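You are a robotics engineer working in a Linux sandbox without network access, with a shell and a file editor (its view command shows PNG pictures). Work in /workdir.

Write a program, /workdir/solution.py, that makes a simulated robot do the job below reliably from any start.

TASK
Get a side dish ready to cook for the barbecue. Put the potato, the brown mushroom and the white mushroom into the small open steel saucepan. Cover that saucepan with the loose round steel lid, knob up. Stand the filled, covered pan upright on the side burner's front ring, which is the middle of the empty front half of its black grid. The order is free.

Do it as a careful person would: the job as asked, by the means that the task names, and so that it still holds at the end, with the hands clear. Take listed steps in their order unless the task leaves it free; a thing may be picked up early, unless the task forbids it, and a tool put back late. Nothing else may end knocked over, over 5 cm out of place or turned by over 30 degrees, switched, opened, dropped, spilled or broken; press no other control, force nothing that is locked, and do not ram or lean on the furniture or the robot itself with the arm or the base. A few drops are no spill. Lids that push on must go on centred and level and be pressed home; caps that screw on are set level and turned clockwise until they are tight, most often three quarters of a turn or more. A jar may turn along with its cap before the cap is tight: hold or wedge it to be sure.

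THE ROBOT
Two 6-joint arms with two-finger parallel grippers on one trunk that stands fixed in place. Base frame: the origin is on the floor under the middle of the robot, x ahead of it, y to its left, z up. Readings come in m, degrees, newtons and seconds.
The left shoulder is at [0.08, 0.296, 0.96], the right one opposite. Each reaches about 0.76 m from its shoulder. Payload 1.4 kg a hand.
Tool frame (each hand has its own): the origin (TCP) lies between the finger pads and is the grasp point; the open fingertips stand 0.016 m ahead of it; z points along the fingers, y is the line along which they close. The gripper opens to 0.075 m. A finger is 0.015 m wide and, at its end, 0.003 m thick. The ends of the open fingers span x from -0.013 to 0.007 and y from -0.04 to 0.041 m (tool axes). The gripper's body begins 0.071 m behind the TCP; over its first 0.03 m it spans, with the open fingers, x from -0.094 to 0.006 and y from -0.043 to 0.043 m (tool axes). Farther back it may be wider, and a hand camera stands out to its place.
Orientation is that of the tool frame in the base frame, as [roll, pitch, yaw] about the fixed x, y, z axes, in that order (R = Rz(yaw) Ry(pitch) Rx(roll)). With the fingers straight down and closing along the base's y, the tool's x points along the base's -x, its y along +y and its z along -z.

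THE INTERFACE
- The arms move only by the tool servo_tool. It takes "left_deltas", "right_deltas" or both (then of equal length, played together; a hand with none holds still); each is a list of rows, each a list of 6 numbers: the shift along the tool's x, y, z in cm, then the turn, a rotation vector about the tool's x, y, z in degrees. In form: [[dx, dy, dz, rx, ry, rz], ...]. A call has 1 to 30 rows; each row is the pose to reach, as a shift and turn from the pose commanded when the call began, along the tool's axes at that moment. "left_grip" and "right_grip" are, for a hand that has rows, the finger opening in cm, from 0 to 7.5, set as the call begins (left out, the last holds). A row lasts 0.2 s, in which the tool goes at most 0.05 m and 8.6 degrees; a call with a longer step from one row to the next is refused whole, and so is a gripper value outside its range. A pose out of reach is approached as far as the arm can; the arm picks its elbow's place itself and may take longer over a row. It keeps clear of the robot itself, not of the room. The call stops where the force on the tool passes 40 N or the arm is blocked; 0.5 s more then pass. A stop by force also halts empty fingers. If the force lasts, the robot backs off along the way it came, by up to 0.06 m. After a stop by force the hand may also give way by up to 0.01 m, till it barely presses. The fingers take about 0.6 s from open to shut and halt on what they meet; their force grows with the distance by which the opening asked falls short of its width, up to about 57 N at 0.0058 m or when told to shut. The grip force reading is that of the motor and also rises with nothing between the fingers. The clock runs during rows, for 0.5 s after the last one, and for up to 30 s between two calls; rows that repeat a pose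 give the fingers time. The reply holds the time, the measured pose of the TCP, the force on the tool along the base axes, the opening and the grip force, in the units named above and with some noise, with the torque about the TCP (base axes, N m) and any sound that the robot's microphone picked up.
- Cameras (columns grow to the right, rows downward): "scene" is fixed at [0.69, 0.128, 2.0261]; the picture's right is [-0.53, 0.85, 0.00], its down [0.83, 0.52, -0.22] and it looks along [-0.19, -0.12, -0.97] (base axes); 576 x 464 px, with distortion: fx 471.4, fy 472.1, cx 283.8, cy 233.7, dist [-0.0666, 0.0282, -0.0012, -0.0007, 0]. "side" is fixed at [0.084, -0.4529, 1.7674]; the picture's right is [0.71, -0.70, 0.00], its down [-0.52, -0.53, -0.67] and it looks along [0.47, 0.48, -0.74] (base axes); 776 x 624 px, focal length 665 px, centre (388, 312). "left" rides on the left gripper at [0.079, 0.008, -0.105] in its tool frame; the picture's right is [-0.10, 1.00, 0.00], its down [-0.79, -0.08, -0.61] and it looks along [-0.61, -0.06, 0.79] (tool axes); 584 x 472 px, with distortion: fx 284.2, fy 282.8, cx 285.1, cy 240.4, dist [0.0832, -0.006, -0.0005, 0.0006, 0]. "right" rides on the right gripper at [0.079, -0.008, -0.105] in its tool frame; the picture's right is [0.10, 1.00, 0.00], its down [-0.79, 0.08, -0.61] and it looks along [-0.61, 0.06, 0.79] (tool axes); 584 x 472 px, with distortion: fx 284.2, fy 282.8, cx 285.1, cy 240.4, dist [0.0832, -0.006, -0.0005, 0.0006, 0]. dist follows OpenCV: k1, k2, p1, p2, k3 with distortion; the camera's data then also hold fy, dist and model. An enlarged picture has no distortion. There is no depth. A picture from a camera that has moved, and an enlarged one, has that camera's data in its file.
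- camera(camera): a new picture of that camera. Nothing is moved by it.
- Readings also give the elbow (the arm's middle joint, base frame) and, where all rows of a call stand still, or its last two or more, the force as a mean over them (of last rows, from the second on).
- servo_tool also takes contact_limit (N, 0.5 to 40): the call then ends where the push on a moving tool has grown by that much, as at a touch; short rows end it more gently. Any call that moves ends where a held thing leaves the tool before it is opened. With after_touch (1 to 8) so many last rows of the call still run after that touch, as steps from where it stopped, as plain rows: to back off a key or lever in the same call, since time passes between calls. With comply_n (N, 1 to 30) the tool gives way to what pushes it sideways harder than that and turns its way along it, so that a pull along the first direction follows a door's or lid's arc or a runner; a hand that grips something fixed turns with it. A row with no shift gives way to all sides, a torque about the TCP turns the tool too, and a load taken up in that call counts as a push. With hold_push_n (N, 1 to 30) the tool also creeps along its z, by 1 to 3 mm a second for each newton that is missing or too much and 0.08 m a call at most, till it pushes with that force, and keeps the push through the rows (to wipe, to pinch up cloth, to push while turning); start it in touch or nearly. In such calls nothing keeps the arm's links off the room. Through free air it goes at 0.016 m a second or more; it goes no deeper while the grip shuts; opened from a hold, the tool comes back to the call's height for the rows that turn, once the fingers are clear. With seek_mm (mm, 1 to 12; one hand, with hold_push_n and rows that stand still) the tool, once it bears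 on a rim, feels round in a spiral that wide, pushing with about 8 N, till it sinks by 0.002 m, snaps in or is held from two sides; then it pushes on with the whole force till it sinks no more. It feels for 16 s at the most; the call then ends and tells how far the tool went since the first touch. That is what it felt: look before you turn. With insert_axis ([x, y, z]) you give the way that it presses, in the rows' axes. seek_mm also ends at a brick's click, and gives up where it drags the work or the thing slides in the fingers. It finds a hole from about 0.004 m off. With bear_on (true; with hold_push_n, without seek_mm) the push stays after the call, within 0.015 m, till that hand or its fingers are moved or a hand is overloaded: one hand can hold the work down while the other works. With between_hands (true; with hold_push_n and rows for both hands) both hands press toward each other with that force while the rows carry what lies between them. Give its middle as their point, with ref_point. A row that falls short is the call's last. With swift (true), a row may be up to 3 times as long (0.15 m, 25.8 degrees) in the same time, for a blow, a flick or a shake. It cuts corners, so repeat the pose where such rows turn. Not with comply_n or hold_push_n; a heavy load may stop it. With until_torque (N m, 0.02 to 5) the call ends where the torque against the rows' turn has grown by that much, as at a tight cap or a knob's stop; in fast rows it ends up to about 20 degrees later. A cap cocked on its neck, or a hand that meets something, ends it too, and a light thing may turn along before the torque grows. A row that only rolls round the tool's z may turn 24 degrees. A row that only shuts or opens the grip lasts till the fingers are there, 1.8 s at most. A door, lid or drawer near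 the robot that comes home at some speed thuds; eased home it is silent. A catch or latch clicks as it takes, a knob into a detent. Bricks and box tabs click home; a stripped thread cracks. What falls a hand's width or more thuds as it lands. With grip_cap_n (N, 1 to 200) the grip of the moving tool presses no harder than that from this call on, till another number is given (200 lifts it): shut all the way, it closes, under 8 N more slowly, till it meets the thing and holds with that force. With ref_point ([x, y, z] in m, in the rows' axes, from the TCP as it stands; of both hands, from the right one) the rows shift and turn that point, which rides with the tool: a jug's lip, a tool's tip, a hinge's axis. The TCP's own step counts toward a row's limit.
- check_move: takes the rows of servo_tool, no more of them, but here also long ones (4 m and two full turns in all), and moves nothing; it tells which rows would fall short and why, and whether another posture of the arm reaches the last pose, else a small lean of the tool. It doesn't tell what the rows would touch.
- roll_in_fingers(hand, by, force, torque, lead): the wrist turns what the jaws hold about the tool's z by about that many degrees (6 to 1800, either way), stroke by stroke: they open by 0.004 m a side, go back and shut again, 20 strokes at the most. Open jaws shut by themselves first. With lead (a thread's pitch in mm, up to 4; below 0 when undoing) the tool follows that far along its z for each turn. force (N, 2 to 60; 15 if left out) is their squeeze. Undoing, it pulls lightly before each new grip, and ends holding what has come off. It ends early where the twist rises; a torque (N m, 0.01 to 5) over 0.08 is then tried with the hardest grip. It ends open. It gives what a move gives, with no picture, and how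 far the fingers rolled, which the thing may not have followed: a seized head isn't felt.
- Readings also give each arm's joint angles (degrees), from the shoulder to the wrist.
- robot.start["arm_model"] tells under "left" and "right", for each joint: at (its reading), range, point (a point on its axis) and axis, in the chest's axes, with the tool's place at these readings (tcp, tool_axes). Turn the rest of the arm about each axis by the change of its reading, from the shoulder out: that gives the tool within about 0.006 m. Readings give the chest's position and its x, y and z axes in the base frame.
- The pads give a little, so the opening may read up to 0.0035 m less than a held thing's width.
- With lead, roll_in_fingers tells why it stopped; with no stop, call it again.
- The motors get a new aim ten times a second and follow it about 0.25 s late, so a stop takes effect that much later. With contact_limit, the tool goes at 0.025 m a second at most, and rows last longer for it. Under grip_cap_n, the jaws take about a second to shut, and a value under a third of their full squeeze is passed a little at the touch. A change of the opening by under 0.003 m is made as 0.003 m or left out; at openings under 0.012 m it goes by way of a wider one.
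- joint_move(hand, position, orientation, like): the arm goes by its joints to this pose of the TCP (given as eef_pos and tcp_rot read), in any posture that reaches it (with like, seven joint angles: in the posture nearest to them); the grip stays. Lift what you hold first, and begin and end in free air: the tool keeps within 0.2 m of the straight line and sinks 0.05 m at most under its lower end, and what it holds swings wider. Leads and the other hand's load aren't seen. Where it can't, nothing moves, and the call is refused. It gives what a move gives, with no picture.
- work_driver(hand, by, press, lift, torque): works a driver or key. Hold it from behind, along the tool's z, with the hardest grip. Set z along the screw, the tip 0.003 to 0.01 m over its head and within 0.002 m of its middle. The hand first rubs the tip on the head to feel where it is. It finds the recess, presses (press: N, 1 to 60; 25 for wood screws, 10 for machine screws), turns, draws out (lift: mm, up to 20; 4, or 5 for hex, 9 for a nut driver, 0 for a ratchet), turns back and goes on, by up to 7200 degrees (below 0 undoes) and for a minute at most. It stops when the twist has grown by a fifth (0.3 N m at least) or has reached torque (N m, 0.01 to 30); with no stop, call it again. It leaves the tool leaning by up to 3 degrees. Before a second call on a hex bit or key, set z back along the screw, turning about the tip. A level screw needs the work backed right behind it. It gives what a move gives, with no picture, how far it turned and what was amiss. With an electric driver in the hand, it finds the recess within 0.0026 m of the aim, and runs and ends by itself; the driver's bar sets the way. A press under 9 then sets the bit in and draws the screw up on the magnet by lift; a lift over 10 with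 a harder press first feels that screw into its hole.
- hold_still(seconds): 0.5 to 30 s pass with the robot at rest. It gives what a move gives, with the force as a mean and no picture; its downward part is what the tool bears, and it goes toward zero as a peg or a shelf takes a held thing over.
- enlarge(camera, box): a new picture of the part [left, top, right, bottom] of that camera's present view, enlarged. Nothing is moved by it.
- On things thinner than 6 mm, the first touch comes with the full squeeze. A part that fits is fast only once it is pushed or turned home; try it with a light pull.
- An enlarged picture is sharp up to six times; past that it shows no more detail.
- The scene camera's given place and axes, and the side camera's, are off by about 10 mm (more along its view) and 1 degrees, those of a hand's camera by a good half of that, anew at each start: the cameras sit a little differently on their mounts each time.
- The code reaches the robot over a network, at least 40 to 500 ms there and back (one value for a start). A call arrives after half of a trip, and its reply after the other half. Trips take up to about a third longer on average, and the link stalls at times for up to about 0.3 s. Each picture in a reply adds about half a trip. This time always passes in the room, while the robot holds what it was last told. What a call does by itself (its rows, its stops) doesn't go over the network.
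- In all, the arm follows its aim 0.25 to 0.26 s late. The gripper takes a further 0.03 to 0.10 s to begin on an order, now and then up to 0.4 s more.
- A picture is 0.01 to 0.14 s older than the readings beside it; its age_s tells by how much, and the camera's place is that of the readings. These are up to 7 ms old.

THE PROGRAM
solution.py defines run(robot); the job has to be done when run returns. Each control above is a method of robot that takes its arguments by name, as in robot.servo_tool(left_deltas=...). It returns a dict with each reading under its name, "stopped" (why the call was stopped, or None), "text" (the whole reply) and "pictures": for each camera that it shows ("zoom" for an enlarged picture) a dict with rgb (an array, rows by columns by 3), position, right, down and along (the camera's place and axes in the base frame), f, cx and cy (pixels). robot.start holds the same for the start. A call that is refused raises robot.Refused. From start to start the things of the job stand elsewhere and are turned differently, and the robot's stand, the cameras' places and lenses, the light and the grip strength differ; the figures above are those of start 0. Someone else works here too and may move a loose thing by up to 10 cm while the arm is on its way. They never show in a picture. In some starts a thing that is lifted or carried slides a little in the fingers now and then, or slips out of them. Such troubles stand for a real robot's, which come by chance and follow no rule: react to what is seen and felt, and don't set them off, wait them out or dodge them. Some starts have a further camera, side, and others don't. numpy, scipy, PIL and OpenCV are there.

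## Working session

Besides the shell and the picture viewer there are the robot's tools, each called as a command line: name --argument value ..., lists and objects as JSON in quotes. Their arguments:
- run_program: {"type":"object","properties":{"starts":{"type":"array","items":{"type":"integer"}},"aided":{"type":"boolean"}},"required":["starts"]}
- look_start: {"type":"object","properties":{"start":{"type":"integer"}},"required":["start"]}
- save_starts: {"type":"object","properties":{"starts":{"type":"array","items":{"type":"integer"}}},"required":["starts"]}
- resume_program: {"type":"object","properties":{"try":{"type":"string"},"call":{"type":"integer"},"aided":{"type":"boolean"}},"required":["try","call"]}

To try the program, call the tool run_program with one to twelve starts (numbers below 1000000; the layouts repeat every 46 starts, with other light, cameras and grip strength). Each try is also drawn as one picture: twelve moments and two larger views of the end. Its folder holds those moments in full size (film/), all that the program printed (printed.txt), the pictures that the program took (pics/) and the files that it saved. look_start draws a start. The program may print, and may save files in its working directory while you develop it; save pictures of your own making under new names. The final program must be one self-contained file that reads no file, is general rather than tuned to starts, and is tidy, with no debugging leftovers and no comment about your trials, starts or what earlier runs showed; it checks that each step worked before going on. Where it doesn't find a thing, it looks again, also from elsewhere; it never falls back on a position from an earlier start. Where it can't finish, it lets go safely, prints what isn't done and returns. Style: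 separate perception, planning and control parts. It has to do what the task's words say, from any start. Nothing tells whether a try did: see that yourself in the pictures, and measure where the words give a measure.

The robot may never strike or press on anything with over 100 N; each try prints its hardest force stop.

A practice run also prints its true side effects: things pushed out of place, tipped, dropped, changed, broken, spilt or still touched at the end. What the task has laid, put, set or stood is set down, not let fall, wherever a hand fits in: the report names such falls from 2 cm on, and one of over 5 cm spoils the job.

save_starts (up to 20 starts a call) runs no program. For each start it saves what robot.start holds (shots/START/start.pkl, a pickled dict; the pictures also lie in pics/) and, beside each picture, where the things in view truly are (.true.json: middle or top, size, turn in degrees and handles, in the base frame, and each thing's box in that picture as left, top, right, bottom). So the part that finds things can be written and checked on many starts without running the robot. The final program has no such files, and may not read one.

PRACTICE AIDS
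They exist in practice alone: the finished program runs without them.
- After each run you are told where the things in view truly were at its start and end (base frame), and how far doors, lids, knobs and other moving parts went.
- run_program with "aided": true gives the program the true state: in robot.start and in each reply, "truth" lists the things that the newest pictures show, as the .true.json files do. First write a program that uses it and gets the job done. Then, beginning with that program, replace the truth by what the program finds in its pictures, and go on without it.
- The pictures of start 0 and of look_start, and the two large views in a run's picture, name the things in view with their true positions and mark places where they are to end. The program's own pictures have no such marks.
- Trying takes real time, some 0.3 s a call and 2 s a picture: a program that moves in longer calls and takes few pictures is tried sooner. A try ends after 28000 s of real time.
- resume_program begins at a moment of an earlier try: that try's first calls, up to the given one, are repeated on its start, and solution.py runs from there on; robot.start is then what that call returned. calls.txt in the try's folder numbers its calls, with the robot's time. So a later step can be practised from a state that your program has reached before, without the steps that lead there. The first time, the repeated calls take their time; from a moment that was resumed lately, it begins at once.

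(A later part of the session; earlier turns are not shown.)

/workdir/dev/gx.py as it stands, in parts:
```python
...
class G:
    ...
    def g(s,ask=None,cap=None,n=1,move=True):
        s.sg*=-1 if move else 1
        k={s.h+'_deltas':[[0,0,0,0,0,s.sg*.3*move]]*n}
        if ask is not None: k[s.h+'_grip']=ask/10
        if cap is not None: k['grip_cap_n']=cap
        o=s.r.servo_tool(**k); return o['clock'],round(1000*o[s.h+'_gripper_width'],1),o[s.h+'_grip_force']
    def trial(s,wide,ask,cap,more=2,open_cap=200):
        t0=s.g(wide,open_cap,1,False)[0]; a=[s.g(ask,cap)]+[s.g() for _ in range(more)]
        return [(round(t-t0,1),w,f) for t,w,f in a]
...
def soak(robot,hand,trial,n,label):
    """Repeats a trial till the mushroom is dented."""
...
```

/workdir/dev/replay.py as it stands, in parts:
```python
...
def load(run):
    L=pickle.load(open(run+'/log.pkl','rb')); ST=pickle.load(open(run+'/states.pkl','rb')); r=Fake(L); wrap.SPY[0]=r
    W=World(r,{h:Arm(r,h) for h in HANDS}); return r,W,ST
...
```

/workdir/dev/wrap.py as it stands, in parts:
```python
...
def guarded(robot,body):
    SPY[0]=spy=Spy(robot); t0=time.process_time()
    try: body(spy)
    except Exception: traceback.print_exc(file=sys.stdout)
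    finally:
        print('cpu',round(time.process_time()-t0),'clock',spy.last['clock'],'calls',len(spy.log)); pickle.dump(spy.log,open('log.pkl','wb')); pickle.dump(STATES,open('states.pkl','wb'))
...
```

```bash
cd /workdir && cat src/e_planning.py; cat dev/wrap.py
```

```text
# ----------------------------------------------------------------------------------------------
# Planning: grasps, placements and ways that the arms can reach and that touch nothing
# ----------------------------------------------------------------------------------------------

def minimise(cost, low, high, size=90, rounds=45, guess=None):
    """Differential evolution in a box; cost takes a stack of parameter rows."""
    random = np.random.default_rng(0)
    pool = random.uniform(low, high, (8 * size, len(low)))
    if guess is not None:
        pool = guess + np.linspace(0, 1, len(pool))[:, None] * (pool - guess)
    costs = cost(pool)
    for _ in range(rounds):
        order = np.argsort(costs)[:size]
        pool, costs = pool[order], costs[order]
        leader, first, second = (pool[random.integers(n, size=size)] for n in (size // 5, size, size))
        trial = pool + random.uniform(0.3, 0.9, (size, 1)) * (leader - pool + first - second)
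        trial = np.clip(np.where(random.random(pool.shape) < 0.9, trial, pool), low, high)
        trial_costs = cost(trial)
        pool = np.where((trial_costs < costs)[:, None], trial, pool)
        costs = np.minimum(trial_costs, costs)
    return costs.min(), pool[np.argmin(costs)]


def strain(margin, wanted):
    """Nothing where a margin is as large as wanted, 1 where half of it is left, and steep from there."""
    missing = 2 * np.maximum(1 - margin / wanted, 0)
    return np.where(missing < 2, 0.5 * (missing ** 2 + missing ** 4), 18 * missing - 26)


def arm_strain(hand, poses, opening, obstacles, gaps):
    """The strain of reach and of clearance; gaps are those wanted for the fingers and for the rest of the arm."""
    joints, room = solve_joints(hand, poses)
    fingers = Gripper.finger_points(opening)
    body, body_radii = Gripper.body_balls()
    arm, arm_radii = arm_balls(hand, joints)
    rest = clearance(np.concatenate([carry(poses, body), arm], axis=-2), obstacles, np.r_[body_radii, arm_radii])
    return strain(room, 8 * MM) + strain(clearance(carry(poses, fingers), obstacles), gaps[0]) + strain(rest, gaps[1])


def sag_strain(hand, poses, load, grips):
    """The robot takes an arm for blocked if it rests too far below its command."""
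    joints = solve_joints(hand, poses)[0]
    commands = joints - sag(hand, joints, carry(grips, load.weight_point[None])[..., 0, :], load.weight)
    return strain(0.078 - norm(forward(hand, commands)[..., :3, 3] - poses[..., :3, 3]), 0.035)


def passage_cost(hand, inner, outer, opening, obstacles, gaps, load=None, grip=None):
    """The cost of the straight passage between a pose at a thing and one away from it, for stacks of both."""
    poses = between(inner, outer, (0, 0.18, 0.38, 0.58, 0.78, 1))
    cost = arm_strain(hand, poses, opening, obstacles, gaps)
    if load is not None:
        wanted = np.array([2, 4, 4, 5, 6, 10])[:, None] * MM
        cost += strain(clearance(carry(raised(poses, 3 * MM) @ grip, load.hull), obstacles), wanted)
    return 0.5 * cost.max(axis=0) + 0.5 * cost[0]


def pitched(hand, poses, angle):
    """The poses turned about their own origins so that the fingers point farther out from the arm's base."""
    ray = poses[..., :3, 3] - ARM_BASE[hand]
    facing = turn("z", np.arctan2(ray[..., 1], ray[..., 0]))
    result = facing @ turn("y", -angle) @ np.swapaxes(facing, -1, -2) @ poses
    result[..., :3, 3] = poses[..., :3, 3]
    return result


def drawn_back(hand, poses, back, up):
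    ray = unit((poses[..., :3, 3] - ARM_BASE[hand]) * [1, 1, 0])
    return shift(-back * ray[..., 0], -back * ray[..., 1], up) @ poses


def lifted(hand, pose, back, up):
    """The pose drawn back and raised, with the fingers turned outward as far as the arm's reach asks for."""
    options = pitched(hand, np.array([drawn_back(hand, pose, back, up)] * 13), np.arange(13) * 2 * DEG)
    return options[np.argmax(np.minimum(solve_joints(hand, options)[1], 6 * MM))]


class Pick:
    """A family of grasps: the hand's turn, the place in the fingers and the side from which it comes."""
    STAND_OFF, GAPS = 0.06, (6 * MM, 12 * MM)
    low = np.array([-130 * DEG, 0, -118 * DEG, -7 * MM, -12 * MM, 0, -50 * DEG, 0])
    high = np.array([130 * DEG, 100 * DEG, 118 * DEG, 0, 8 * MM, 1, 30 * DEG, 25 * DEG])
    steps = np.array([8 * DEG, 4 * DEG, 8 * DEG, MM, MM, 0.1, 5 * DEG, 3 * DEG])

    def __init__(self, world, hand, name):
        self.world, self.hand, self.name = world, hand, name
        self.opening = min(world[name].width + 0.022, Gripper.WIDE)

    def poses(self, rows):
        """The hand's poses at the thing and at the stand-off from which it comes."""
        thing = self.world[self.name]
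        yaw, tilt, roll, across, ahead, along, side, pitch = rows.T
        centres = carry(thing.pose, thing.grip_points(along))
        grasps = shift(*centres.T) @ tool_turn(yaw, tilt, roll) @ shift(-across, 0, -ahead)
        stand_offs = grasps @ shift(self.STAND_OFF * np.sin(side), 0, -self.STAND_OFF * np.cos(side))
        return grasps, pitched(self.hand, stand_offs, pitch)

    def cost(self, rows):
        thing, (grasps, stand_offs) = self.world[self.name], self.poses(rows)
        _, _, _, across, ahead, _, side, pitch = rows.T
        manner = ((across + 4 * MM) / (6 * MM)) ** 2 + ((ahead + 3 * MM) / (12 * MM)) ** 2 + 0.3 * side ** 2 + pitch ** 2
        view = strain(carry(grasps, Gripper.CAMERA[None])[:, 0, 2] - COUNTER - 0.01, 0.025)
        return (manner + view + thing.grip_cost(inverse(thing.pose) @ grasps)
                + passage_cost(self.hand, grasps, stand_offs, self.opening, self.world.standing(), self.GAPS))


class Place:
    """A family of placements. Subclasses give the thing's poses, their cost and the rise to the entry above them.

    The last two numbers of a row tell how far the entry is drawn back and turned outward.
    """
    base, GAPS, LOOSENING = "side burner", (6 * MM, 14 * MM), 18 * MM

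    def __init__(self, world, hand, name):
        self.world, self.hand, self.name = world, hand, name
        self.opening = min(world[name].width + self.LOOSENING, Gripper.WIDE)

    def poses(self, rows, grips=None):
        """The hand's poses at the release and at the entry."""
        goals = self.goals(rows)
        releases = goals @ inverse(self.world.arms[self.hand].grip if grips is None else grips)
        entries = drawn_back(self.hand, releases, rows[:, -2], self.rise(goals))
        return releases, pitched(self.hand, entries, rows[:, -1])

    def obstacles(self):
        return self.world.standing(self.name)

    def rise(self, goals):
        return 0.04

    def exits(self, releases, entries):
        return releases @ shift(0, 0, -0.06)

    def goal_cost(self, goals):
        return 0.0

    def rest_level(self, goals):
        """The height at which the thing comes to rest."""
        return goals[..., 2, 3]

    def cost(self, rows, grips=None):
        grips = self.world.arms[self.hand].grip if grips is None else grips
        thing, obstacles = self.world[self.name], self.obstacles()
        releases, entries = self.poses(rows, grips)
        manner = (rows[:, -2] / 0.1) ** 2 + rows[:, -1] ** 2
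        leaving = arm_strain(self.hand, self.exits(releases, entries), self.opening, obstacles, self.GAPS)
        return (manner + self.goal_cost(self.goals(rows)) + sag_strain(self.hand, entries, thing, grips) + 0.3 * leaving
                + passage_cost(self.hand, releases, entries, self.opening, obstacles, self.GAPS, thing, grips))


class IntoPan(Place):
    """As deep in the pan as the hand can go."""
    base, words, GAPS, LOOSENING = "saucepan", "in the saucepan", (4 * MM, 8 * MM), 7 * MM
    low = np.array([-0.043, -0.043, 0, -2 * np.pi, -40 * DEG, -40 * DEG, 0, 0])
    high = np.array([0.043, 0.043, 0.06, 2 * np.pi, 40 * DEG, 40 * DEG, 0.06, 30 * DEG])
    steps = np.array([6 * MM, 6 * MM, 8 * MM, 15 * DEG, 15 * DEG, 15 * DEG, 10 * MM, 4 * DEG])

    def obstacles(self):
        hollow = HollowPan("saucepan", self.world["saucepan"].pose)
        return self.world.standing(self.name, "saucepan") + [hollow] + self.world.contents()

    def floor(self):
        """The pose of the thing when it stands in the middle of the empty pan."""
        return shift(*self.world["saucepan"].position + (Pan.FLOOR + self.world[self.name].rest_height) * UP)

    def goals(self, rows):
        x, y, height, yaw, roll, pitch = rows[:, :6].T
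        return self.floor() @ shift(x, y, height) @ turn("z", yaw) @ turn("y", pitch) @ turn("x", roll)

    def rise(self, goals):
        return self.floor()[2, 3] + Pan.HEIGHT + 0.014 - goals[:, 2, 3]

    def exits(self, releases, entries):
        return entries

    def rest_level(self, goals):
        return self.floor()[2, 3]


class PotatoIntoPan(IntoPan):
    """To one side, so that the mushrooms find room beside it."""

    def goal_cost(self, goals):
        middle = inverse(goals) @ self.floor()
        crowding = np.maximum(0.018 - np.abs(middle[:, 1, 3]), 0) / 0.009
        return ((goals[:, 2, 3] - self.floor()[2, 3]) / 0.010) ** 2 + (lean(goals) / (30 * DEG)) ** 2 + crowding ** 2


class MushroomIntoPan(IntoPan):
    """By the wall, where it comes to lie low and, if it is the first, leaves a low place for the second."""
    BALL, ROUND = 0.023, Pan.BORE - 0.026

    def __init__(self, world, hand, name):
        super().__init__(world, hand, name)
        contents = world.contents()
        spots = world["saucepan"].position + self.ROUND * spokes(72, -np.pi, np.pi)
        heights = np.arange(Pan.FLOOR + self.BALL, 0.13, 0.002)
        columns = spots[:, None, None] + heights[:, None, None] * UP
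        rests = np.max(np.where(clearance(columns, contents) < self.BALL, heights, heights[0]), axis=1)
        apart = norm(spots[:, None] - spots) > 2.15 * self.BALL
        highest = np.maximum(rests, np.where(apart, rests, np.inf).min(axis=1)) if len(contents) < 2 else rests
        self.rests = rests + world["saucepan"].position[2]
        self.spot_costs = 3 * strain(Pan.HEIGHT - self.BALL - highest + 0.004, 0.025) + (rests - heights[0]) / 0.02

    def look_up(self, table, goals):
        offsets = goals - self.floor()
        spots = (np.arctan2(offsets[..., 1, 3], offsets[..., 0, 3]) + np.pi) / (2 * np.pi) * len(table) - 0.5
        return np.interp(spots, np.arange(len(table)), table, period=len(table))

    def rest_level(self, goals):
        return self.look_up(self.rests, goals)

    def goal_cost(self, goals):
        radius, fall = norm((goals - self.floor())[:, :2, 3]), goals[:, 2, 3] - self.rest_level(goals)
        return (self.look_up(self.spot_costs, goals) + ((radius - self.ROUND) / 0.007) ** 2 + (fall / 0.009) ** 2
                + (lean(goals) / (50 * DEG)) ** 2)


class OnSpot(Place):
    """Level on a spot, and turned as little as the arm allows."""
    low, high = np.array([-2 * np.pi, 0, 0]), np.array([2 * np.pi, 0.03, 0])
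    steps = np.array([10 * DEG, 10 * MM, DEG])

    def goals(self, rows):
        return shift(*self.spot()) @ turn("z", rows[:, 0])

    def goal_cost(self, goals):
        return (wrap(heading(goals) - heading(self.world[self.name].pose)) / (120 * DEG)) ** 2


class OnPan(OnSpot):
    base, words = "saucepan", "on the saucepan"
    high = np.array([2 * np.pi, 0.04, 8 * DEG])

    def spot(self):
        return self.world["saucepan"].position + Pan.HEIGHT * UP


class OnRing(OnSpot):
    words, LOOSENING = "on the front ring", 32 * MM

    def spot(self):
        return self.world["side burner"].ring


class OnCounter(Place):
    """On a free part of the counter where the hand can take the thing again with ease."""
    low, high = np.array([0.35, -0.7, -2 * np.pi, 0, 0]), np.array([0.9, 0.4, 2 * np.pi, 0.04, 10 * DEG])
    steps = np.array([5 * MM, 5 * MM, 10 * DEG, 10 * MM, 3 * DEG])

    def goals(self, rows):
        return shift(rows[:, 0], rows[:, 1], COUNTER + self.world[self.name].rest_height) @ turn("z", rows[:, 2])

    def goal_cost(self, goals):
        thing, spots = self.world[self.name], goals[:, :3, 3]
        rays = (spots - ARM_BASE[self.hand]) * [1, 1, 0]
        askew = np.sum(unit(rays) * goals[:, :3, 1], axis=1) * isinstance(thing, Potato)
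        return (((norm(rays) - 0.54) / 0.06) ** 2 + (askew / 0.4) ** 2 + (norm(spots - thing.position) / 0.25) ** 2
                + strain(self.world.room_for(thing, goals), 0.035))


class Transfer:
    """A family of grasps, each together with the placement that follows it."""

    def __init__(self, world, hand, name, place_kind):
        self.pick, self.place = pick, place = Pick(world, hand, name), place_kind(world, hand, name)
        self.world, self.hand, self.name, self.opening = world, hand, name, pick.opening
        self.low, self.high = np.r_[pick.low, place.low], np.r_[pick.high, place.high]
        self.steps = np.r_[pick.steps, place.steps]

    def split(self, rows):
        return np.split(rows, [len(Pick.low)], axis=-1)

    def poses(self, rows):
        return self.pick.poses(self.split(rows)[0])

    def cost(self, rows):
        pick_rows, place_rows = self.split(rows)
        grips = inverse(self.pick.poses(pick_rows)[0]) @ self.world[self.name].pose
        return self.pick.cost(pick_rows) + self.place.cost(place_rows, grips)


class Slide:
    """A family of ways to draw a far lid nearer: the fingertips nip the near edge of its knob from above and below."""
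    name, opening, SQUEEZE, GAPS = "lid", 0.025, 10.0, (6 * MM, 12 * MM)
    KNOB_PLACE, WANTED_RADIUS = np.array([2, 0, 19]) * MM, 0.63
    low, high = np.array([-130, 60, -100, -45]) * DEG, np.array([130, 82, 100, 45]) * DEG
    steps = np.array([8, 4, 5, 5]) * DEG

    def __init__(self, world, hand):
        self.world, self.hand = world, hand

    def poses(self, rows):
        knob = self.world["lid"].position + (Lid.KNOB_HEIGHT - 2 * MM) * UP
        nips = shift(*knob) @ tool_turn(*rows[:, :3].T) @ shift(*-self.KNOB_PLACE)
        return nips, nips @ shift(0, 0, -0.05)

    def pulls(self, rows):
        ray = (self.world["lid"].position - ARM_BASE[self.hand]) * [1, 1, 0]
        length = max(norm(ray) - self.WANTED_RADIUS, 0.03)
        return shift(*(turn("z", rows[:, 3])[:, :3, :3] @ unit(ray) * -length).T)

    def cost(self, rows):
        (nips, stand_offs), pulls = self.poses(rows), self.pulls(rows)
        lid, others = self.world["lid"], self.world.standing("lid")
        manner = ((np.abs(rows[:, 2]) - 90 * DEG) / (5 * DEG)) ** 2 + ((rows[:, 1] - 75 * DEG) / (10 * DEG)) ** 2
        return (manner + (rows[:, 3] / (30 * DEG)) ** 2 + strain(self.world.room_for(lid, pulls @ lid.pose), 0.03)
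                + passage_cost(self.hand, nips, stand_offs, self.opening, others, self.GAPS)
                + passage_cost(self.hand, pulls @ nips, pulls @ stand_offs, self.opening, others, self.GAPS))


def plan(family):
    """The cost and the row of the best member of a family."""
    return minimise(family.cost, family.low, family.high, rounds=7 * len(family.low))


def replan(family, row):
    """The cost and the row of the best member of a family near a given one, by what is known now."""
    low, high = np.maximum(family.low, row - family.steps), np.minimum(family.high, row + family.steps)
    return minimise(lambda rows: family.cost(rows) + 0.1 * np.sum(((rows - row) / family.steps) ** 2, axis=1),
                    low, high, size=30, rounds=20, guess=row)


def plan_way(hand, start, end, opening, obstacles, load=None, grip=None):
    """Poses from start to end: a straight line in the joints, bowed so as to keep clear of things."""
    first, last = solve_joints(hand, np.array([start, end]))[0]

    def ways(rows, count):
        part = np.linspace(0, 1, count)[:, None, None]
        bows = np.sin(np.pi * part) * rows[:, :6] + 0.5 * np.sin(2 * np.pi * part) * rows[:, 6:]
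        return first + part * (last - first) + bows

    def cost(rows):
        joints = ways(rows, 26)[1:-1]
        poses = forward(hand, joints)
        total = arm_strain(hand, poses, opening, obstacles, (20 * MM, 24 * MM))
        total += strain(joints[..., 2] - JOINT_LOW[2], 10 * DEG)
        if load is not None:
            total += strain(clearance(carry(poses @ grip, load.hull), obstacles), 18 * MM)
            total += load.stays_level * (lean(poses @ grip) / (6 * DEG)) ** 2
        return total.max(axis=0) + total.mean(axis=0) + np.sum(rows ** 2, axis=1)

    best = np.zeros(12)
    least = cost(best[None])[0]
    if least > 0.2:
        reach = np.tile([15, 25, 30, 30, 20, 25], 2) * DEG
        least, best = minimise(cost, -reach, reach, size=40, rounds=35, guess=best)
    return least, forward(hand, ways(best[None], 40)[:, 0])
"""Logging wrapper for development runs: details go to dbg.txt, fit overlays to look_NNN.jpg."""
import sys,pickle,traceback,time; sys.path.insert(0,'/workdir/dev')
import sol
from util import *
DBG=[None]
def dbg(*a):
    if DBG[0] is None: DBG[0]=open('dbg.txt','w')
    print(len(SPY[0].log)-1,*a,file=DBG[0],flush=True)
def say(*a): dbg(*a); print(len(SPY[0].log)-1,*a)
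class Spy:
    def __init__(s,robot): s.r=robot; s.start=robot.start; s.Refused=robot.Refused; s.log=[('start',{},robot.start)]; s.truth={}; s.last=dict(robot.start); s.keep(robot.start)
    def keep(s,o):
        if o.get('truth'): s.truth=o['truth']
    def __getattr__(s,name):
        def call(**k):
            o=getattr(s.r,name)(**k); s.log.append((name,k,o)); s.last.update(o); s.keep(o)
            if o.get('stopped'): say('STOP',o['stopped'][:110])
            if name=='servo_tool' and 'out of reach' in o['text']: say('REACH',o['text'][o['text'].find('out of reach')-20:][:150])
            for key in o:
                if 'sound' in key or 'heard' in key: say('SOUND',key,o[key])
            return o
        return call
OVER=[True]; SPY=[None]; LAST=[None]; STATES={}
_search=sol.OutlineFit.search
def search(self,*a,**k):
    r=_search(self,*a,**k); LAST[0]=(self,r,overlay(self,r) if OVER[0] else None); return r
sol.OutlineFit.search=search
def overlay(f,r):
    im=(255*(f.picture.rgb[...,::-1]/255.)**.8).astype(np.uint8).copy(); im[f.picture.hidden>0]=(im[f.picture.hidden>0]*.7+[50,0,0]).astype(np.uint8)
    im=dots(f.picture,f.linearise(f.mean)[0],col=(0,0,255),im=im)
    return dots(f.picture,f.linearise(r.parameters)[0],im=im)
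def patch(cls,name):
    def deco(f):
        old=getattr(cls,name); setattr(cls,name,lambda *a,**k:f(old,*a,**k))
    return deco
SH={'side burner':'G','saucepan':'S','lid':'L','potato':'P','brown mushroom':'B','white mushroom':'W'}
ints=lambda v:','.join('%d'%x for x in np.round(v))
COUNT={}
@patch(sol.World,'match')
def _(old,self,picture,camera,names,*a,**k):
    ref=lambda:self.arms[camera].pose if camera!='scene' else self.eye(camera)
    before={n:inverse(ref())@self[n].pose for n in names}; R=ref()[:3,:3]
    out=old(self,picture,camera,names,*a,**k); f,r,im=LAST[0]; n=len(SPY[0].log)-1; COUNT[n]=COUNT.get(n,-1)+1
    cv2.imwrite('look_%03d%s.jpg'%(n,' abcdefghijklmnop'[COUNT[n]].strip()),im if camera=='scene' else im[::-1,::-1])
    dbg('  look',camera[0],' '.join('%s%d/%d(%s)'%(SH[m],s*100,c,ints(R@((inverse(ref())@self[m].pose)[:3,3]-before[m][:3,3])/MM)) for m,s,c in zip(names,r.support,r.seen) if c>5),'ABSENT %s'%[SH[n] for n in out if not out[n]] if not all(out.values()) else '')
    return out
@patch(sol.World,'take')
def _(old,self,*a,**k):
    p=old(self,*a,**k); STATES[len(SPY[0].log)-1]=freeze(self); return p
def freeze(W):
    return dict(things={n:t.pose for n,t in W.things.items()},tumbled=[n for n,t in W.things.items() if isinstance(t,TumbledMushroom)],riders=dict(W.riders),cov=W.belief.covariance.copy(),scene=W.scene.pose,mounts=dict(W.mounts),last=dict(W.last_joints),
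                arms={h:{k:v for k,v in vars(a).items() if k!='robot'} for h,a in W.arms.items()})
BASE=make_things(); BALLS={n:t.tumbled() for n,t in BASE.items()}
def thaw(W,S):
    for n,p in S['things'].items():
        if n in S.get('tumbled',[]): W.things[n]=BALLS[n].at(p)
        else: W.things[n]=BASE[n].at(p)
    W.riders=dict(S['riders']); W.things['saucepan'].lid=W.things['lid'].at(W.riders['lid']) if 'lid' in W.riders else None
    W.belief.covariance=S['cov'].copy(); W.scene.pose=S['scene']; W.mounts=dict(S['mounts']); W.last_joints=dict(S['last'])
    for h,a in W.arms.items(): vars(a).update(S['arms'][h])
def truth_line(W):
    T=SPY[0].truth; out=[]
    if not T: return ''
    pan=[t for t in T if t['name']=='small saucepan']
    if not pan: return ''
    y=pan[0]['yaw']*DEG; c=np.array(pan[0]['centre'])-.093*np.array([np.cos(y),np.sin(y),0]); c[2]=pan[0]['foot_top_z'][0]
    for t in T:
        if t['name'] in('potato','mushroom','small saucepan lid'): out.append('%s %s top%d t%d'%({'potato':'P','mushroom':'M'}.get(t['name'],'L'),ints((t['centre']-c)/MM),round((t['foot_top_z'][1]-c[2])/MM),t['tilt']))
        if t['name']=='front ring': out.append('ring %s'%ints((t['top']-c)/MM))
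    return 'pan %s y%d | '%(ints(c/MM),pan[0]['yaw'])+' | '.join(out)
@patch(sol.Job,'survey')
def _(old,self):
    old(self); W=self.world; pan=W['saucepan']
    dbg('SURVEY est  pan %s y%d | '%(ints(pan.position/MM),heading(pan.pose)/DEG)+' | '.join('%s %s'%(SH[n],ints((W[n].position-pan.position)/MM)) for n in W.things if n not in('saucepan','side burner') and n not in W.unknown()),'| ring',ints((W['side burner'].ring-pan.position)/MM))
    dbg('SURVEY true',truth_line(W))
@patch(sol.Worker,'recover')
def _(old,self):
    dbg('RECOVER'); old(self)
@patch(sol,'fit_place')
def _(old,pic,thing,*a,**k):
    out=old(pic,thing,*a,**k); dbg('   cand',SH[thing.name],'%.2f'%out[0],ints(out[1].position/MM),'y%d'%(heading(out[1].pose)/DEG)); return out
@patch(sol.Job,'best_transfer')
def _(old,self,*a):
    cost,row,t=out=old(self,*a); say('PLAN',t.pick.hand[0],SH[t.pick.name],type(t.place).__name__,'%.0f'%cost); dbg('  row',ints(row[:3]/DEG),ints(row[3:5]/MM),row[5:].round(3)); return out
@patch(sol.Worker,'slide')
def _(old,self,f,row): say('SLIDE',ints(row/DEG),'%.1f'%f.cost(row[None])[0]); old(self,f,row)
@patch(sol.Worker,'let_go')
def _(old,self,level):
    t=self.world[self.arm.load]; dbg('LETGO',SH[t.name],'fall %.0f'%((t.position[2]-level)/MM)); old(self,level)
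sol.print=lambda *a:say(*a)
@patch(sol,'replan')
def _(old,f,row):
    out=old(f,row); dbg('  replan %.1f'%out[0]); return out
@patch(sol,'plan_way')
def _(old,*a,**k):
    out=old(*a,**k); dbg('  way %.1f'%out[0]); return out
@patch(sol.Arm,'set_fingers')
def _(old,self,*a,**k):
    old(self,*a,**k); dbg('  fingers',a,'->',self.opening)
@patch(sol.Arm,'settle')
def _(old,self,pose,*a,**k):
    e0=change_between(self.pose,pose); old(self,pose,*a,**k); dbg('  settle',ints(e0/U6),'->',ints(change_between(self.pose,pose)/U6))
def guarded(robot,body):
    SPY[0]=spy=Spy(robot); t0=time.process_time()
    try: body(spy)
    except Exception: traceback.print_exc(file=sys.stdout)
    finally:
        print('cpu',round(time.process_time()-t0),'clock',spy.last['clock'],'calls',len(spy.log)); pickle.dump(spy.log,open('log.pkl','wb')); pickle.dump(STATES,open('states.pkl','wb'))
def snap(spy,name,cam,point,half=.16):
    pic=Picture.from_reply(spy.start['pictures'][cam]); u=pic.project(np.array([point]))[0]; h=half*pic.focal[0]/norm(point-pic.pose[:3,3])
    box=[int(max(0,u[0]-h)),int(max(0,u[1]-h)),int(min(pic.size[0],u[0]+h)),int(min(pic.size[1],u[1]+h))]
    cv2.imwrite('snap_%03d_%s.jpg'%(len(spy.log),name),spy.enlarge(camera=cam,box=box)['pictures']['zoom']['rgb'][...,::-1])
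def resumed(robot,run,call):
    """A job in the state that an earlier run had at its last look up to that call."""
    L=pickle.load(open('/workdir/runs/%s/log.pkl'%run,'rb')); ST=pickle.load(open('/workdir/runs/%s/states.pkl'%run,'rb'))
    robot.start=L[0][2]; job=Job(robot); thaw(job.world,ST[max(k for k in ST if k<=call)])
    for w in job.workers.values(): w.awake=w.at_rest=True
    for a in job.world.arms.values():
        a.note(robot.hold_still(seconds=.5))
    return job
def true_of(robot,name):
    return np.array([t['centre'] for t in robot.truth if t['name']==name][0])
```

```bash
cd /workdir && cat > solution.py <<'EOF'
import sys; sys.path.insert(0,'/workdir/dev')
from gx import *
from wrap import *
def body(robot):
    hand='left'
    robot.start.update(robot.hold_still(seconds=.5))
    soak(robot,hand,lambda g:g.trial(53,47,1),100,'a')
def run(robot): guarded(robot,body)
EOF
ls runs | tail -8
```

```text
030_start0
031_start1
032_start1
033_start23
034_start23
035_start23
036_start23
037_start1
```

resume_program --try "016_start1" --call 63 --aided true

```text
start 1: the program ran to its end; ended at 243 s after 65 calls; force stops 0; side effects: mushroom broken; picture: runs/038_start1/film.png
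truly, at the start (base frame, m): mushroom middle [0.578, 0.038, 0.942], turned -90.0 degrees; small saucepan middle [0.453, -0.022, 0.986], turned 148.0 degrees; mushroom middle [0.646, -0.005, 0.942], turned -90.0 degrees; potato middle [0.464, -0.236, 0.946], turned 5.0 degrees; small saucepan lid middle [0.529, -0.397, 0.939], turned -68.0 degrees; front ring top [0.783, 0.187, 0.948], turned -122.0 degrees; side burner igniter button middle [0.651, 0.299, 0.828], slid to -0.0 (shut 0.0, open 0.005); rear ring knob middle [0.606, 0.253, 0.766], turned to 0.0 degrees (shut 0.0, open 180.0)
truly, at the end (base frame, m): mushroom middle [0.579, 0.037, 0.942], turned -90.0 degrees; small saucepan middle [0.453, -0.022, 0.986], turned 148.0 degrees; mushroom middle [0.646, -0.005, 0.942], turned -90.0 degrees; potato middle [0.529, -0.09, 0.95], turned 14.0 degrees; small saucepan lid middle [0.529, -0.397, 0.939], turned -68.0 degrees; front ring top [0.783, 0.187, 0.948], turned -122.0 degrees; rear ring knob middle [0.606, 0.253, 0.766], turned to 0.0 degrees (shut 0.0, open 180.0); side burner igniter button middle [0.651, 0.299, 0.828], slid to -0.0 (shut 0.0, open 0.005); pan support middle [0.937, 0.103, 0.911], turned -122.0 degrees; front ring knob middle [0.671, 0.359, 0.761], turned to 0.0 degrees (shut 0.0, open 180.0); side burner drip tray middle [0.795, 0.191, 0.65], slid to 0.0 (shut 0.0, open 0.36)
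truly, parts that move: side burner igniter button slides from 0 (shut) to 5 (open) mm: -0 at the start, -0 to -0 on the way, -0 at the end; rear ring knob turns from 0 (shut) to 180 (open) degrees: 0 at the start, 0 to 0 on the way, 0 at the end; front ring knob turns from 0 (shut) to 180 (open) degrees: 0 at the start, 0 to 0 on the way, 0 at the end; side burner drip tray slides from 0 (shut) to 360 (open) mm: 0 at the start, 0 to 0 on the way, 0 at the end
4 STOP stopped in row 1 (left hand): the held thing left the tool; the commanded pose is now the measured one
7 STOP stopped in row 1 (left hand): the held thing left the tool; the commanded pose is now the measured one
8 STOP stopped in row 1 (left hand): the held thing left the tool; the commanded pose is now the measured one
a trials 16 DENT w0 48.054545454545455 force pct [0.  0.  0.  0.  0.1 0.9 3.2] max seen 4.7
  
   [(1.1, 47.0, 0.0), (2.2, 47.0, 0.0), (3.2, 47.0, 0.1)]
   [(1.6, 47.0, 0.3), (2.7, 47.0, 0.0), (3.7, 47.0, 0.1)]
   [(1.5, 45.9, 0.0), (2.6, 45.9, 0.0), (3.7, 45.9, 0.0)]
   [(1.1, 45.9, 0.1), (2.1, 45.9, 0.1), (3.2, 45.9, 0.0)]
   [(1.6, 45.9, 0.0), (2.6, 45.9, 0.1), (3.8, 45.9, 0.1)]
cpu 0 clock 242.4 calls 66
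```

```bash
cd /workdir && python3 -c "
import pickle
L=pickle.load(open('runs/038_start1/log.pkl','rb'))
for i,(n,k,o) in enumerate(L[:66]):
    print(i,n,k.get('left_grip'),k.get('grip_cap_n'),round(o['clock'],2),round(o['left_gripper_width']*1000,1),o['left_grip_force'],(o.get('stopped') or '')[:50], [round(x*1000,1) for x in o['left_eef_pos']])
print(L[4][2]['text'])
"
```

```text
0 start None None 165.2 70.9 0.0  [578.4, 42.9, 948.2]
1 hold_still None None 165.2 70.9 0.0  [578.4, 42.9, 948.2]
2 servo_tool 5.3 200 166.5 52.9 0.0  [578.3, 42.8, 948.2]
3 servo_tool 4.7 1 167.6 47.0 4.7  [578.8, 42.7, 948.6]
4 servo_tool None None 168.8 46.6 3.3 stopped in row 1 (left hand): the held thing left  [578.9, 43.0, 948.6]
5 servo_tool None None 169.9 46.6 3.2  [578.9, 43.0, 948.5]
6 servo_tool 5.3 200 171.2 52.7 0.0  [578.9, 43.1, 948.4]
7 servo_tool 4.7 1 173.3 47.0 0.1 stopped in row 1 (left hand): the held thing left  [579.0, 43.1, 948.3]
8 servo_tool None None 174.2 47.0 0.1 stopped in row 1 (left hand): the held thing left  [579.0, 43.1, 948.3]
9 servo_tool None None 175.2 47.0 0.0  [579.1, 43.2, 948.3]
10 servo_tool 5.3 200 176.5 52.9 0.1  [579.1, 43.3, 948.3]
11 servo_tool 4.7 1 178.1 47.0 0.0  [579.1, 43.3, 948.3]
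12 servo_tool None None 179.2 47.0 0.1  [579.1, 43.3, 948.3]
13 servo_tool None None 180.3 47.0 0.0  [579.1, 43.3, 948.3]
14 servo_tool 5.3 200 181.5 52.9 0.0  [579.0, 43.0, 948.8]
15 servo_tool 4.7 1 182.6 45.9 0.0  [579.1, 43.3, 948.7]
16 servo_tool None None 183.7 45.9 0.1  [579.1, 43.3, 948.7]
17 servo_tool None None 184.8 45.9 0.0  [579.1, 43.3, 948.7]
18 servo_tool 5.3 200 186.1 52.9 0.1  [579.1, 43.3, 948.7]
19 servo_tool 4.7 1 187.7 47.0 0.0  [579.1, 43.3, 948.7]
20 servo_tool None None 188.7 47.0 0.1  [579.1, 43.3, 948.7]
21 servo_tool None None 189.8 47.0 0.0  [579.1, 43.3, 948.7]
22 servo_tool 5.3 200 191.1 52.9 0.0  [579.1, 43.3, 948.7]
23 servo_tool 4.7 1 192.7 45.9 0.0  [579.1, 43.3, 948.7]
24 servo_tool None None 193.7 45.9 0.1  [579.1, 43.3, 948.7]
25 servo_tool None None 194.8 45.9 0.0  [579.1, 43.3, 948.7]
26 servo_tool 5.3 200 196.0 52.9 0.1  [579.0, 42.9, 948.8]
27 servo_tool 4.7 1 197.6 45.9 0.0  [579.1, 43.2, 948.7]
28 servo_tool None None 198.6 45.9 0.0  [579.1, 43.2, 948.7]
29 servo_tool None None 199.7 45.9 0.0  [579.1, 43.2, 948.7]
30 servo_tool 5.3 200 201.1 52.9 0.1  [579.1, 43.2, 948.8]
31 servo_tool 4.7 1 202.6 47.0 0.1  [579.1, 43.2, 948.8]
32 servo_tool None None 203.7 47.0 0.2  [579.1, 43.2, 948.8]
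33 servo_tool None None 204.8 47.0 0.0  [579.1, 43.2, 948.8]
34 servo_tool 5.3 200 206.0 52.9 0.1  [579.1, 43.2, 948.7]
35 servo_tool 4.7 1 207.6 45.9 0.0  [579.1, 43.2, 948.7]
36 servo_tool None None 208.6 45.9 0.0  [579.1, 43.2, 948.7]
37 servo_tool None None 209.7 45.9 0.0  [579.1, 43.2, 948.7]
38 servo_tool 5.3 200 211.0 52.9 0.0  [579.1, 43.2, 948.7]
39 servo_tool 4.7 1 212.5 45.9 0.2  [579.1, 43.2, 948.7]
40 servo_tool None None 213.6 45.9 0.1  [579.1, 43.1, 948.7]
41 servo_tool None None 214.6 45.9 0.1  [579.1, 43.1, 948.7]
42 servo_tool 5.3 200 215.9 52.9 0.1  [579.1, 43.1, 948.7]
43 servo_tool 4.7 1 217.0 47.0 0.0  [579.1, 43.1, 948.7]
44 servo_tool None None 218.1 47.0 0.1  [579.1, 43.1, 948.7]
45 servo_tool None None 219.1 47.0 0.1  [579.1, 43.1, 948.7]
46 servo_tool 5.3 200 220.1 52.9 0.1  [579.1, 43.1, 948.7]
47 servo_tool 4.7 1 221.2 47.0 0.0  [579.1, 43.1, 948.7]
48 servo_tool None None 222.3 47.0 0.0  [579.1, 43.1, 948.7]
49 servo_tool None None 223.3 47.0 0.1  [579.1, 43.1, 948.7]
50 servo_tool 5.3 200 224.6 52.9 0.0  [579.1, 43.1, 948.7]
51 servo_tool 4.7 1 226.2 47.0 0.3  [579.1, 43.1, 948.7]
52 servo_tool None None 227.3 47.0 0.0  [579.1, 43.1, 948.7]
53 servo_tool None None 228.3 47.0 0.1  [579.1, 43.1, 948.7]
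54 servo_tool 5.3 200 229.4 52.9 0.0  [579.1, 43.1, 948.7]
55 servo_tool 4.7 1 230.9 45.9 0.0  [579.1, 43.1, 948.7]
56 servo_tool None None 232.0 45.9 0.0  [579.1, 43.1, 948.7]
57 servo_tool None None 233.1 45.9 0.0  [579.1, 43.1, 948.7]
58 servo_tool 5.3 200 234.4 52.9 0.0  [579.0, 43.1, 948.7]
59 servo_tool 4.7 1 235.5 45.9 0.1  [579.3, 43.6, 948.8]
60 servo_tool None None 236.5 45.9 0.1  [579.2, 43.4, 948.6]
61 servo_tool None None 237.6 45.9 0.0  [579.0, 44.0, 948.3]
62 servo_tool 5.3 200 238.6 52.9 0.0  [578.4, 43.4, 947.6]
63 servo_tool 4.7 1 240.2 45.9 0.0  [578.5, 43.6, 947.8]
64 servo_tool None None 241.2 45.9 0.1  [578.5, 43.6, 947.9]
65 servo_tool None None 242.4 45.9 0.1  [578.5, 43.6, 947.9]
clock: 168.8
left_eef_pos: [0.5789, 0.043, 0.9486]
left_tcp_rot: [168.9, 41.9, 95.4]
left_ft_force: [1.0, 1.1, -0.1]
left_wrist_torque: [0.0, 0.02, -0.02]
left_gripper_width: 0.0466
left_grip_force: 3.3
left_joint angles: [21.0, 50.8, 0.0, 44.9, 51.9, 59.8, -50.5]
left_elbow: [0.2701, 0.2199, 1.1269]
right_eef_pos: [0.2781, -0.3032, 1.1174]
right_tcp_rot: [-179.4, 29.6, -179.9]
right_ft_force: [0.7, 0.1, -0.6]
right_wrist_torque: [-0.03, 0.04, 0.01]
right_gripper_width: 0.0695
right_grip_force: 0.0
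right_joint angles: [-0.5, -20.3, 0.0, 90.3, 80.5, 90.4, -0.5]
right_elbow: [-0.0119, -0.299, 1.2081]
left joints allow a turn about the tool's z of: [60.0, -50.0]
chest position: [-0.0001, -0.0001, 0.9598]
chest axes: [[1.0, 0.0, 0.0], [0.0, 1.0, 0.0], [0.0, 0.0, 1.0]]
stopped in row 1 (left hand): the held thing left the tool; the commanded pose is now the measured one
```

```bash
cd /workdir && python3 -c "
import pickle
L=pickle.load(open('runs/037_start1/log.pkl','rb'))
for i,(n,k,o) in enumerate(L[:48]):
    print(i,n[:5],k.get('left_grip') and round(k.get('left_grip'),2),k.get('grip_cap_n'),round(o['clock'],2),round(o['left_gripper_width']*1000,1),o['left_grip_force'],(o.get('stopped') or '')[:16])
"; cat dev/grips.py
```

```text
0 start None None 165.2 70.9 0.0 
1 hold_ None None 165.2 70.9 0.0 
2 servo 7.1 200.0 166.5 70.9 0.0 
3 servo 5.4 1.0 169.3 52.0 0.1 
4 servo 4.8 1.0 171.0 46.6 3.3 
5 hold_ None None 172.4 46.6 3.1 
6 servo None None 173.5 46.6 3.2 
7 servo 7.1 200.0 174.9 70.7 0.0 
8 servo 5.4 1.0 177.1 51.7 0.1 
9 servo 4.8 1.0 178.4 47.9 9.0 
10 hold_ None None 179.7 46.6 4.2 
11 servo None None 180.9 46.6 4.2 stopped in row 1
12 servo 7.1 200.0 182.4 70.6 0.0 
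13 servo 5.4 1.0 184.6 52.6 0.1 
14 servo 4.8 1.0 186.1 47.2 3.1 
15 hold_ None None 187.4 47.2 2.2 
16 servo None None 188.4 47.2 3.4 
17 servo 7.1 200.0 189.9 71.1 0.1 
18 servo 5.4 1.0 192.7 51.8 0.1 
19 servo 4.8 1.0 194.8 49.0 0.0 stopped in row 2
20 joint None None 195.8 46.6 4.1 
21 hold_ None None 197.2 46.6 3.5 
22 servo None None 198.3 46.6 3.9 
23 servo 7.1 200.0 199.8 70.6 0.1 
24 servo 5.4 1.0 202.1 52.6 0.1 
25 servo 4.8 1.0 203.8 47.5 0.3 stopped in row 2
26 joint None None 204.8 47.9 2.2 
27 hold_ None None 206.2 47.9 1.4 
28 servo 5.3 1.0 207.7 52.7 0.2 
29 servo 4.7 1.0 209.2 41.9 8.0 stopped in row 2
30 joint None None 210.2 47.2 0.0 
31 hold_ None None 211.7 47.2 0.1 
32 servo 5.2 1.0 212.9 52.0 0.0 
33 servo 4.6 1.0 214.6 45.2 0.1 
34 hold_ None None 215.9 45.2 0.0 
35 servo 5.1 1.0 217.4 51.1 0.1 
36 servo 4.5 1.0 218.7 45.2 0.0 
37 hold_ None None 220.1 45.2 0.0 
38 servo 5.0 1.0 221.8 50.0 0.0 
39 servo 4.4 1.0 223.0 44.3 0.9 
40 hold_ None None 224.4 44.3 1.2 
41 servo 4.9 1.0 225.8 49.1 0.0 
42 servo 4.3 1.0 227.3 43.6 0.8 
43 hold_ None None 228.7 43.6 1.2 
44 servo 4.8 1.0 230.1 48.4 0.0 
45 servo 4.2 1.0 231.8 41.6 5.4 stopped in row 2
46 joint None None 232.8 41.6 5.3 
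47 hold_ None None 234.3 41.6 5.4 
import sys,pickle,glob,os,numpy as np
for d in sorted(glob.glob('runs/*')):
    if len(sys.argv)>1 and not any(os.path.basename(d).startswith(a) for a in sys.argv[1:]): continue
    f=d+'/log.pkl'
    if not os.path.exists(f): continue
    try: L=pickle.load(open(f,'rb'))
    except Exception as e: print(d,'bad'); continue
    cur=None
    for i,(n,k,o) in enumerate(L):
        for h in('left','right'):
            if n=='servo_tool' and k.get(h+'_grip') is not None:
                if cur and cur[0]==h: print(' '.join(cur[1])); cur=None
                if k.get('grip_cap_n',200)<100: cur=(h,[os.path.basename(d),str(i),h[0],'cap%g'%k['grip_cap_n'],'ask%.1f'%k[h+'_grip']],[None])
        if cur and cur[0]+'_grip_force' in o:
            w,g=o[cur[0]+'_gripper_width']*1000,o[cur[0]+'_grip_force']
            if cur[2][0] is None or abs(w-cur[2][0][0])>.25 or abs(g-cur[2][0][1])>1.2: cur[1].append('%.1f/%.1f'%(w,g)); cur[2][0]=(w,g)
    del L
```

```bash
cd /workdir && for d in runs/01[7-9]* runs/02* runs/03[0-2]*; do echo "== $d $(ls $d | tr '\n' ' ' | cut -c1-100)"; head -c 700 $d/printed.txt; done 2>&1 | cut -c1-260 | head -120
```

```text
== runs/017_start1 calls.txt film film.png printed.txt solution.py 
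176.6 0.0427 5.9
== runs/018_start1 calls.txt film film.png printed.txt solution.py 
0 4 166.5 0.0452 8.6
hold 168.4 0.0427 5.9
hold 170.2 0.0427 6.2
hold 172.0 0.0427 5.9
== runs/019_start1 calls.txt film film.png printed.txt solution.py 
5.5 200 165.3 0.0551 0.0
hold 166.7 0.0551 0.0
5.2 200 168.0 0.052 0.1
hold 169.3 0.052 0.0
4.9 200 170.6 0.0491 0.3
hold 172.0 0.0491 0.2
4.6 200 173.4 0.0448 9.9
hold 174.8 0.0448 9.7
5.6 200 176.2 0.0558 0.0
4.6 200 178.0 0.0455 6.0
hold 179.4 0.0455 5.9
5.6 200 180.8 0.0556 0.0
4.5 200 182.3 0.0457 5.6
hold 183.6 0.0457 5.9
5.6 200 185.1 0.0556 0.0
4.4 200 186.5 0.0437 10.9
hold 188.0 0.0437 10.9
7.1 200 189.5 0.0707 0.0
4.6 200 190.8 0.045 5.2
hold 192.1 0.045 5.5
7.1 200 193.6 0.0709 0.1
4.5 4 196.3 0.0443 10.0
hold 197.7 0.0452 0.1
hold 199.0 0.0452 0.1
7.1 200 200.6 0.0713 0.0
4.5 2 203.5 0.0432 0.1
hold 204.8 0.0432 0.0
hold 206.2 0.0432 0.2
== runs/020_start1 calls.txt film film.png printed.txt solution.py 
1 7.1 46.6/3.2 46.6/3.8 46.6/3.3
1 7.1 45.9/5.5 41.8/17.2 42.7/5.1
1 7.1 43.4/3.8 43.4/3.5 43.4/3.7
1 6.5 43.9/2.8 43.9/2.0 43.9/3.2
1 6 44.3/2.4 44.3/1.8 44.3/2.0
1 5.6 43.7/3.0 43.7/2.9 43.7/2.8
1 5.4 44.3/2.5 44.1/2.0 44.1/2.3
1 5.3 43.7/2.8 43.7/2.7 43.7/2.7
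1 5.2 44.8/1.2 44.8/1.3 44.8/0.5
1 5.1 44.3/2.0 44.3/1.9 44.3/2.2
2 7.1 43.7/2.8 43.7/3.2 43.7/3.3
2 7.1 43.4/3.2 43.4/3.5 43.4/3.5
2 7.1 43.9/2.1 43.9/2.4 43.9/2.4
2 6.5 44.3/2.2 44.3/1.8 44.3/1.3
2 6 44.5/1.8 44.5/1.8 44.5/1.6
2 5.6 43.9/2.2 43.9/2.6 43.9/2.7
2 5.4 42.3/6.9 42.1/5.6 42.1/6.0
2 5.3 43.6/2.4 43.6/1.9 43.6/2.3
2 5.2 41.9/6.3 41.9/5.7 41.9/5.9
2 5.1 42.8/3.1 42.8/3.6 42.8/3.7
== runs/021_start1 calls.txt film film.png printed.txt solution.py 
4.95 50.0/0.0 49.0/0.3 49.1/0.2 49.1/0.3 49.1/0.2 49.3/0.1 49.3/0.1
4.9 49.3/0.5 49.3/0.0 49.3/0.2 49.3/0.1 49.3/0.0 49.3/0.0 49.3/0.0
4.85 48.4/0.9 48.6/0.4 48.8/0.6 48.8/0.3 48.8/0.7 49.0/0.4 49.0/0.3
4.8 48.1/0.9 48.2/0.6 46.4/3.7 46.4/3.3 46.4/3.5 46.4/4.3 46.4/4.2
4.75 47.3/0.1 47.3/0.0 47.3/0.2 47.3/0.0 47.3/0.1 47.3/0.1 47.3/0.1
4.7 47.3/0.2 47.3/0.0 47.3/0.1 47.3/0.1 47.3/0.1 47.3/0.0 47.3/0.1
== runs/022_start0 calls.txt film film.png pics printed.txt solution.py 
1 | 1.3s 59.0/0.0 | 1.0s 63.1/0.1 | 1.1s 60.4/0.0 | 1.3s 57.0/0.0 | 1.7s 51.2/0.1 | 1.8s 50.0/0.0 | 2.2s 45.1/0.0 | 2.6s 38.9/0.1
2 | 1.2s 62.2/0.0 | 1.0s 63.1/0.0 | 1.2s 60.2/0.0 | 1.3s 55.9/0.1 | 1.5s 54.1/0.1 | 2.0s 47.9/0.0 | 2.2s 45.1/0.1 | 2.8s 33.3/0.1
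4 | 1.4s 57.0/0.0 | 1.3s 57.1/0.1 | 1.3s 57.0/0.0 | 1.5s 54.2/0.0 | 1.7s 51.0/0.0 | 1.9s 48.3/0.2 | 2.2s 42.2/0.0 | 2.6s 38.9/0.1
7 | 0.9s 63.2/0.1 | 1.9s 47.4/0.0 | 1.3s 57.0/0.1 | 1.3s 57.3/0.1 | 2.2s 45.1/0.1 | 1.9s 47.9/0.0 | 2.1s 45.1/0.1 | 2.7s 36.0/0.1
('62.1/0.2', 95.2)
0.0/10.3
200 4.95 49.1/0.1 49.1/0.1 49.1/0.1 49.1/0.0 49.1/0.0 49.1/0.1 49.1/0.0
200 4.9 49.1/0.1 49.1/0.1 49.1/0.2 49.1/0.0 49.1/0.0 49.1/0.0 49.1/0.0
200 4.85 == runs/023_start1 calls.txt film film.png printed.txt solution.py 
56 47 2 46.6/3.2>46.6/3.7 46.4/4.0>46.6/3.5 46.4/3.2>46.4/3.1 47.0/2.9>47.0/2.7 46.6/3.5>46.6/2.6 47.2/2.0>47.2/2.6
53 47 2 46.8/2.8>46.8/3.3 47.0/0.0>47.0/0.0 45.9/0.2>45.9/0.0 47.0/0.0>47.0/0.0 45.9/0.0>45.9/0.1 45.9/0.1>45.9/0.0
50 47 2 45.9/0.0>45.9/0.1 45.9/0.0>45.9/0.2 45.9/0.0>45.9/0.0 47.0/0.1>47.0/0.1 47.0/0.1>47.0/0.0 45.9/0.1>45.9/0.2
56 47 4 47.0/0.0>47.0/0.1 46.1/0.0>46.1/0.2 46.1/0.0>46.1/0.0 47.0/0.1>47.0/0.0 46.1/0.0>46.1/0.0 46.1/0.0>46.1/0.0
56 47 7 47.0/0.0>47.0/0.1 46.1/0.0>46.1/0.0 46.1/0.1>46.1/0.1 46.1/0.0>46.1/0.0 46.1/0.1>46.1/0.0 46.1/0.1>46.1/0.1
== runs/024_start0 calls.txt film film.png pics printed.txt solution.py 
53 47 2 open [(52, 6), (53, 67), (54, 7)] close [(46, 59), (47, 21)]
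56 47 2 open [(56, 80)] close [(46, 42), (47, 37), (48, 1)]
50 47 200 open [(50, 80)] close [(47, 80)]
53 47 200 open [(53, 80)] close [(47, 80)]
71 47 200 open [(71, 80)] close [(47, 80)]
== runs/025_start0 calls.txt film film.png g.pkl pics printed.txt solution.py 
47 (47.3, 1.8) (47.3, 2.0)
46 (45.6, 5.7) (45.7, 5.8)
45 (45.7, 6.0) (45.7, 5.7)
44 (45.1, 8.3) (45.1, 8.1)
43 (42.2, 14.8) (42.2, 14.8)
42 (41.8, 0.7) (41.8, 0.0)
41 (41.0, 0.1) (41.0, 0.4)
40 (40.1, 0.8) (40.1, 1.2)
39 (38.2, 5.3) (38.2, 5.0)
== runs/026_start0 calls.txt film film.png g.txt pics printed.txt solution.py 
== runs/027_start0 calls.txt film film.png printed.txt solution.py 
0.0483 0.9 [0.4874, 0.037, 0.9372] [-167.3, 45.3, -177.0]
(254.4, 60.2, 0.1)
47.4/1.2>47.4/2.1>47.4/1.5
47.6/1.1>47.6/1.6>47.6/1.0
== runs/028_start0 calls.txt film film.png printed.txt solution.py 
(254.3, 51.2, 0.1)
(255.6, 60.2, 0.1)
47.4/1.3>47.4/1.3>47.4/1.4
47.6/0.4>47.6/1.3>47.6/1.1
== runs/029_start0 calls.txt film film.png pics printed.txt solution.py 
51 48 200 open [(51, 200)] close [(48, 200)] T [(0.7, 3), (0.8, 15), (1.2, 27), (1.3, 54), (1.5, 1)]
56 48 200 open [(56, 200)] close [(48, 200)] T [(0.7, 1), (0.8, 20), (1.2, 22), (1.3, 53), (1.4, 3), (1.5, 1)]
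53 47 2 open [(52, 11), (53, 172), (54, 17)] close [(46, 117), (47, 81), (48, 2)] T [(0.7, 2), (0.8, 16), (0.9, 1), (1.2, 25), (1.3, 53), (1.4, 1), (1.5, 2)]
== runs/030_start0 calls.txt film film.png pics printed.txt soak_a.pkl soak_b.pkl solution.py 
a trials 150 ok w0 48.263636363636365 force pct [0.3 0.8 1.4 2.4 3.  3.8 4.4] max seen 6.6
b trials 100 ok w0 48.1 force pct [0.6 1.  1.5 2.2 2.9 3.7 4.1] max seen 9.3
== runs/031_start1 calls.txt film film.png printed.txt solution.py 
Traceback (most recent call last):
  File "solution.py", line 13, in run
```

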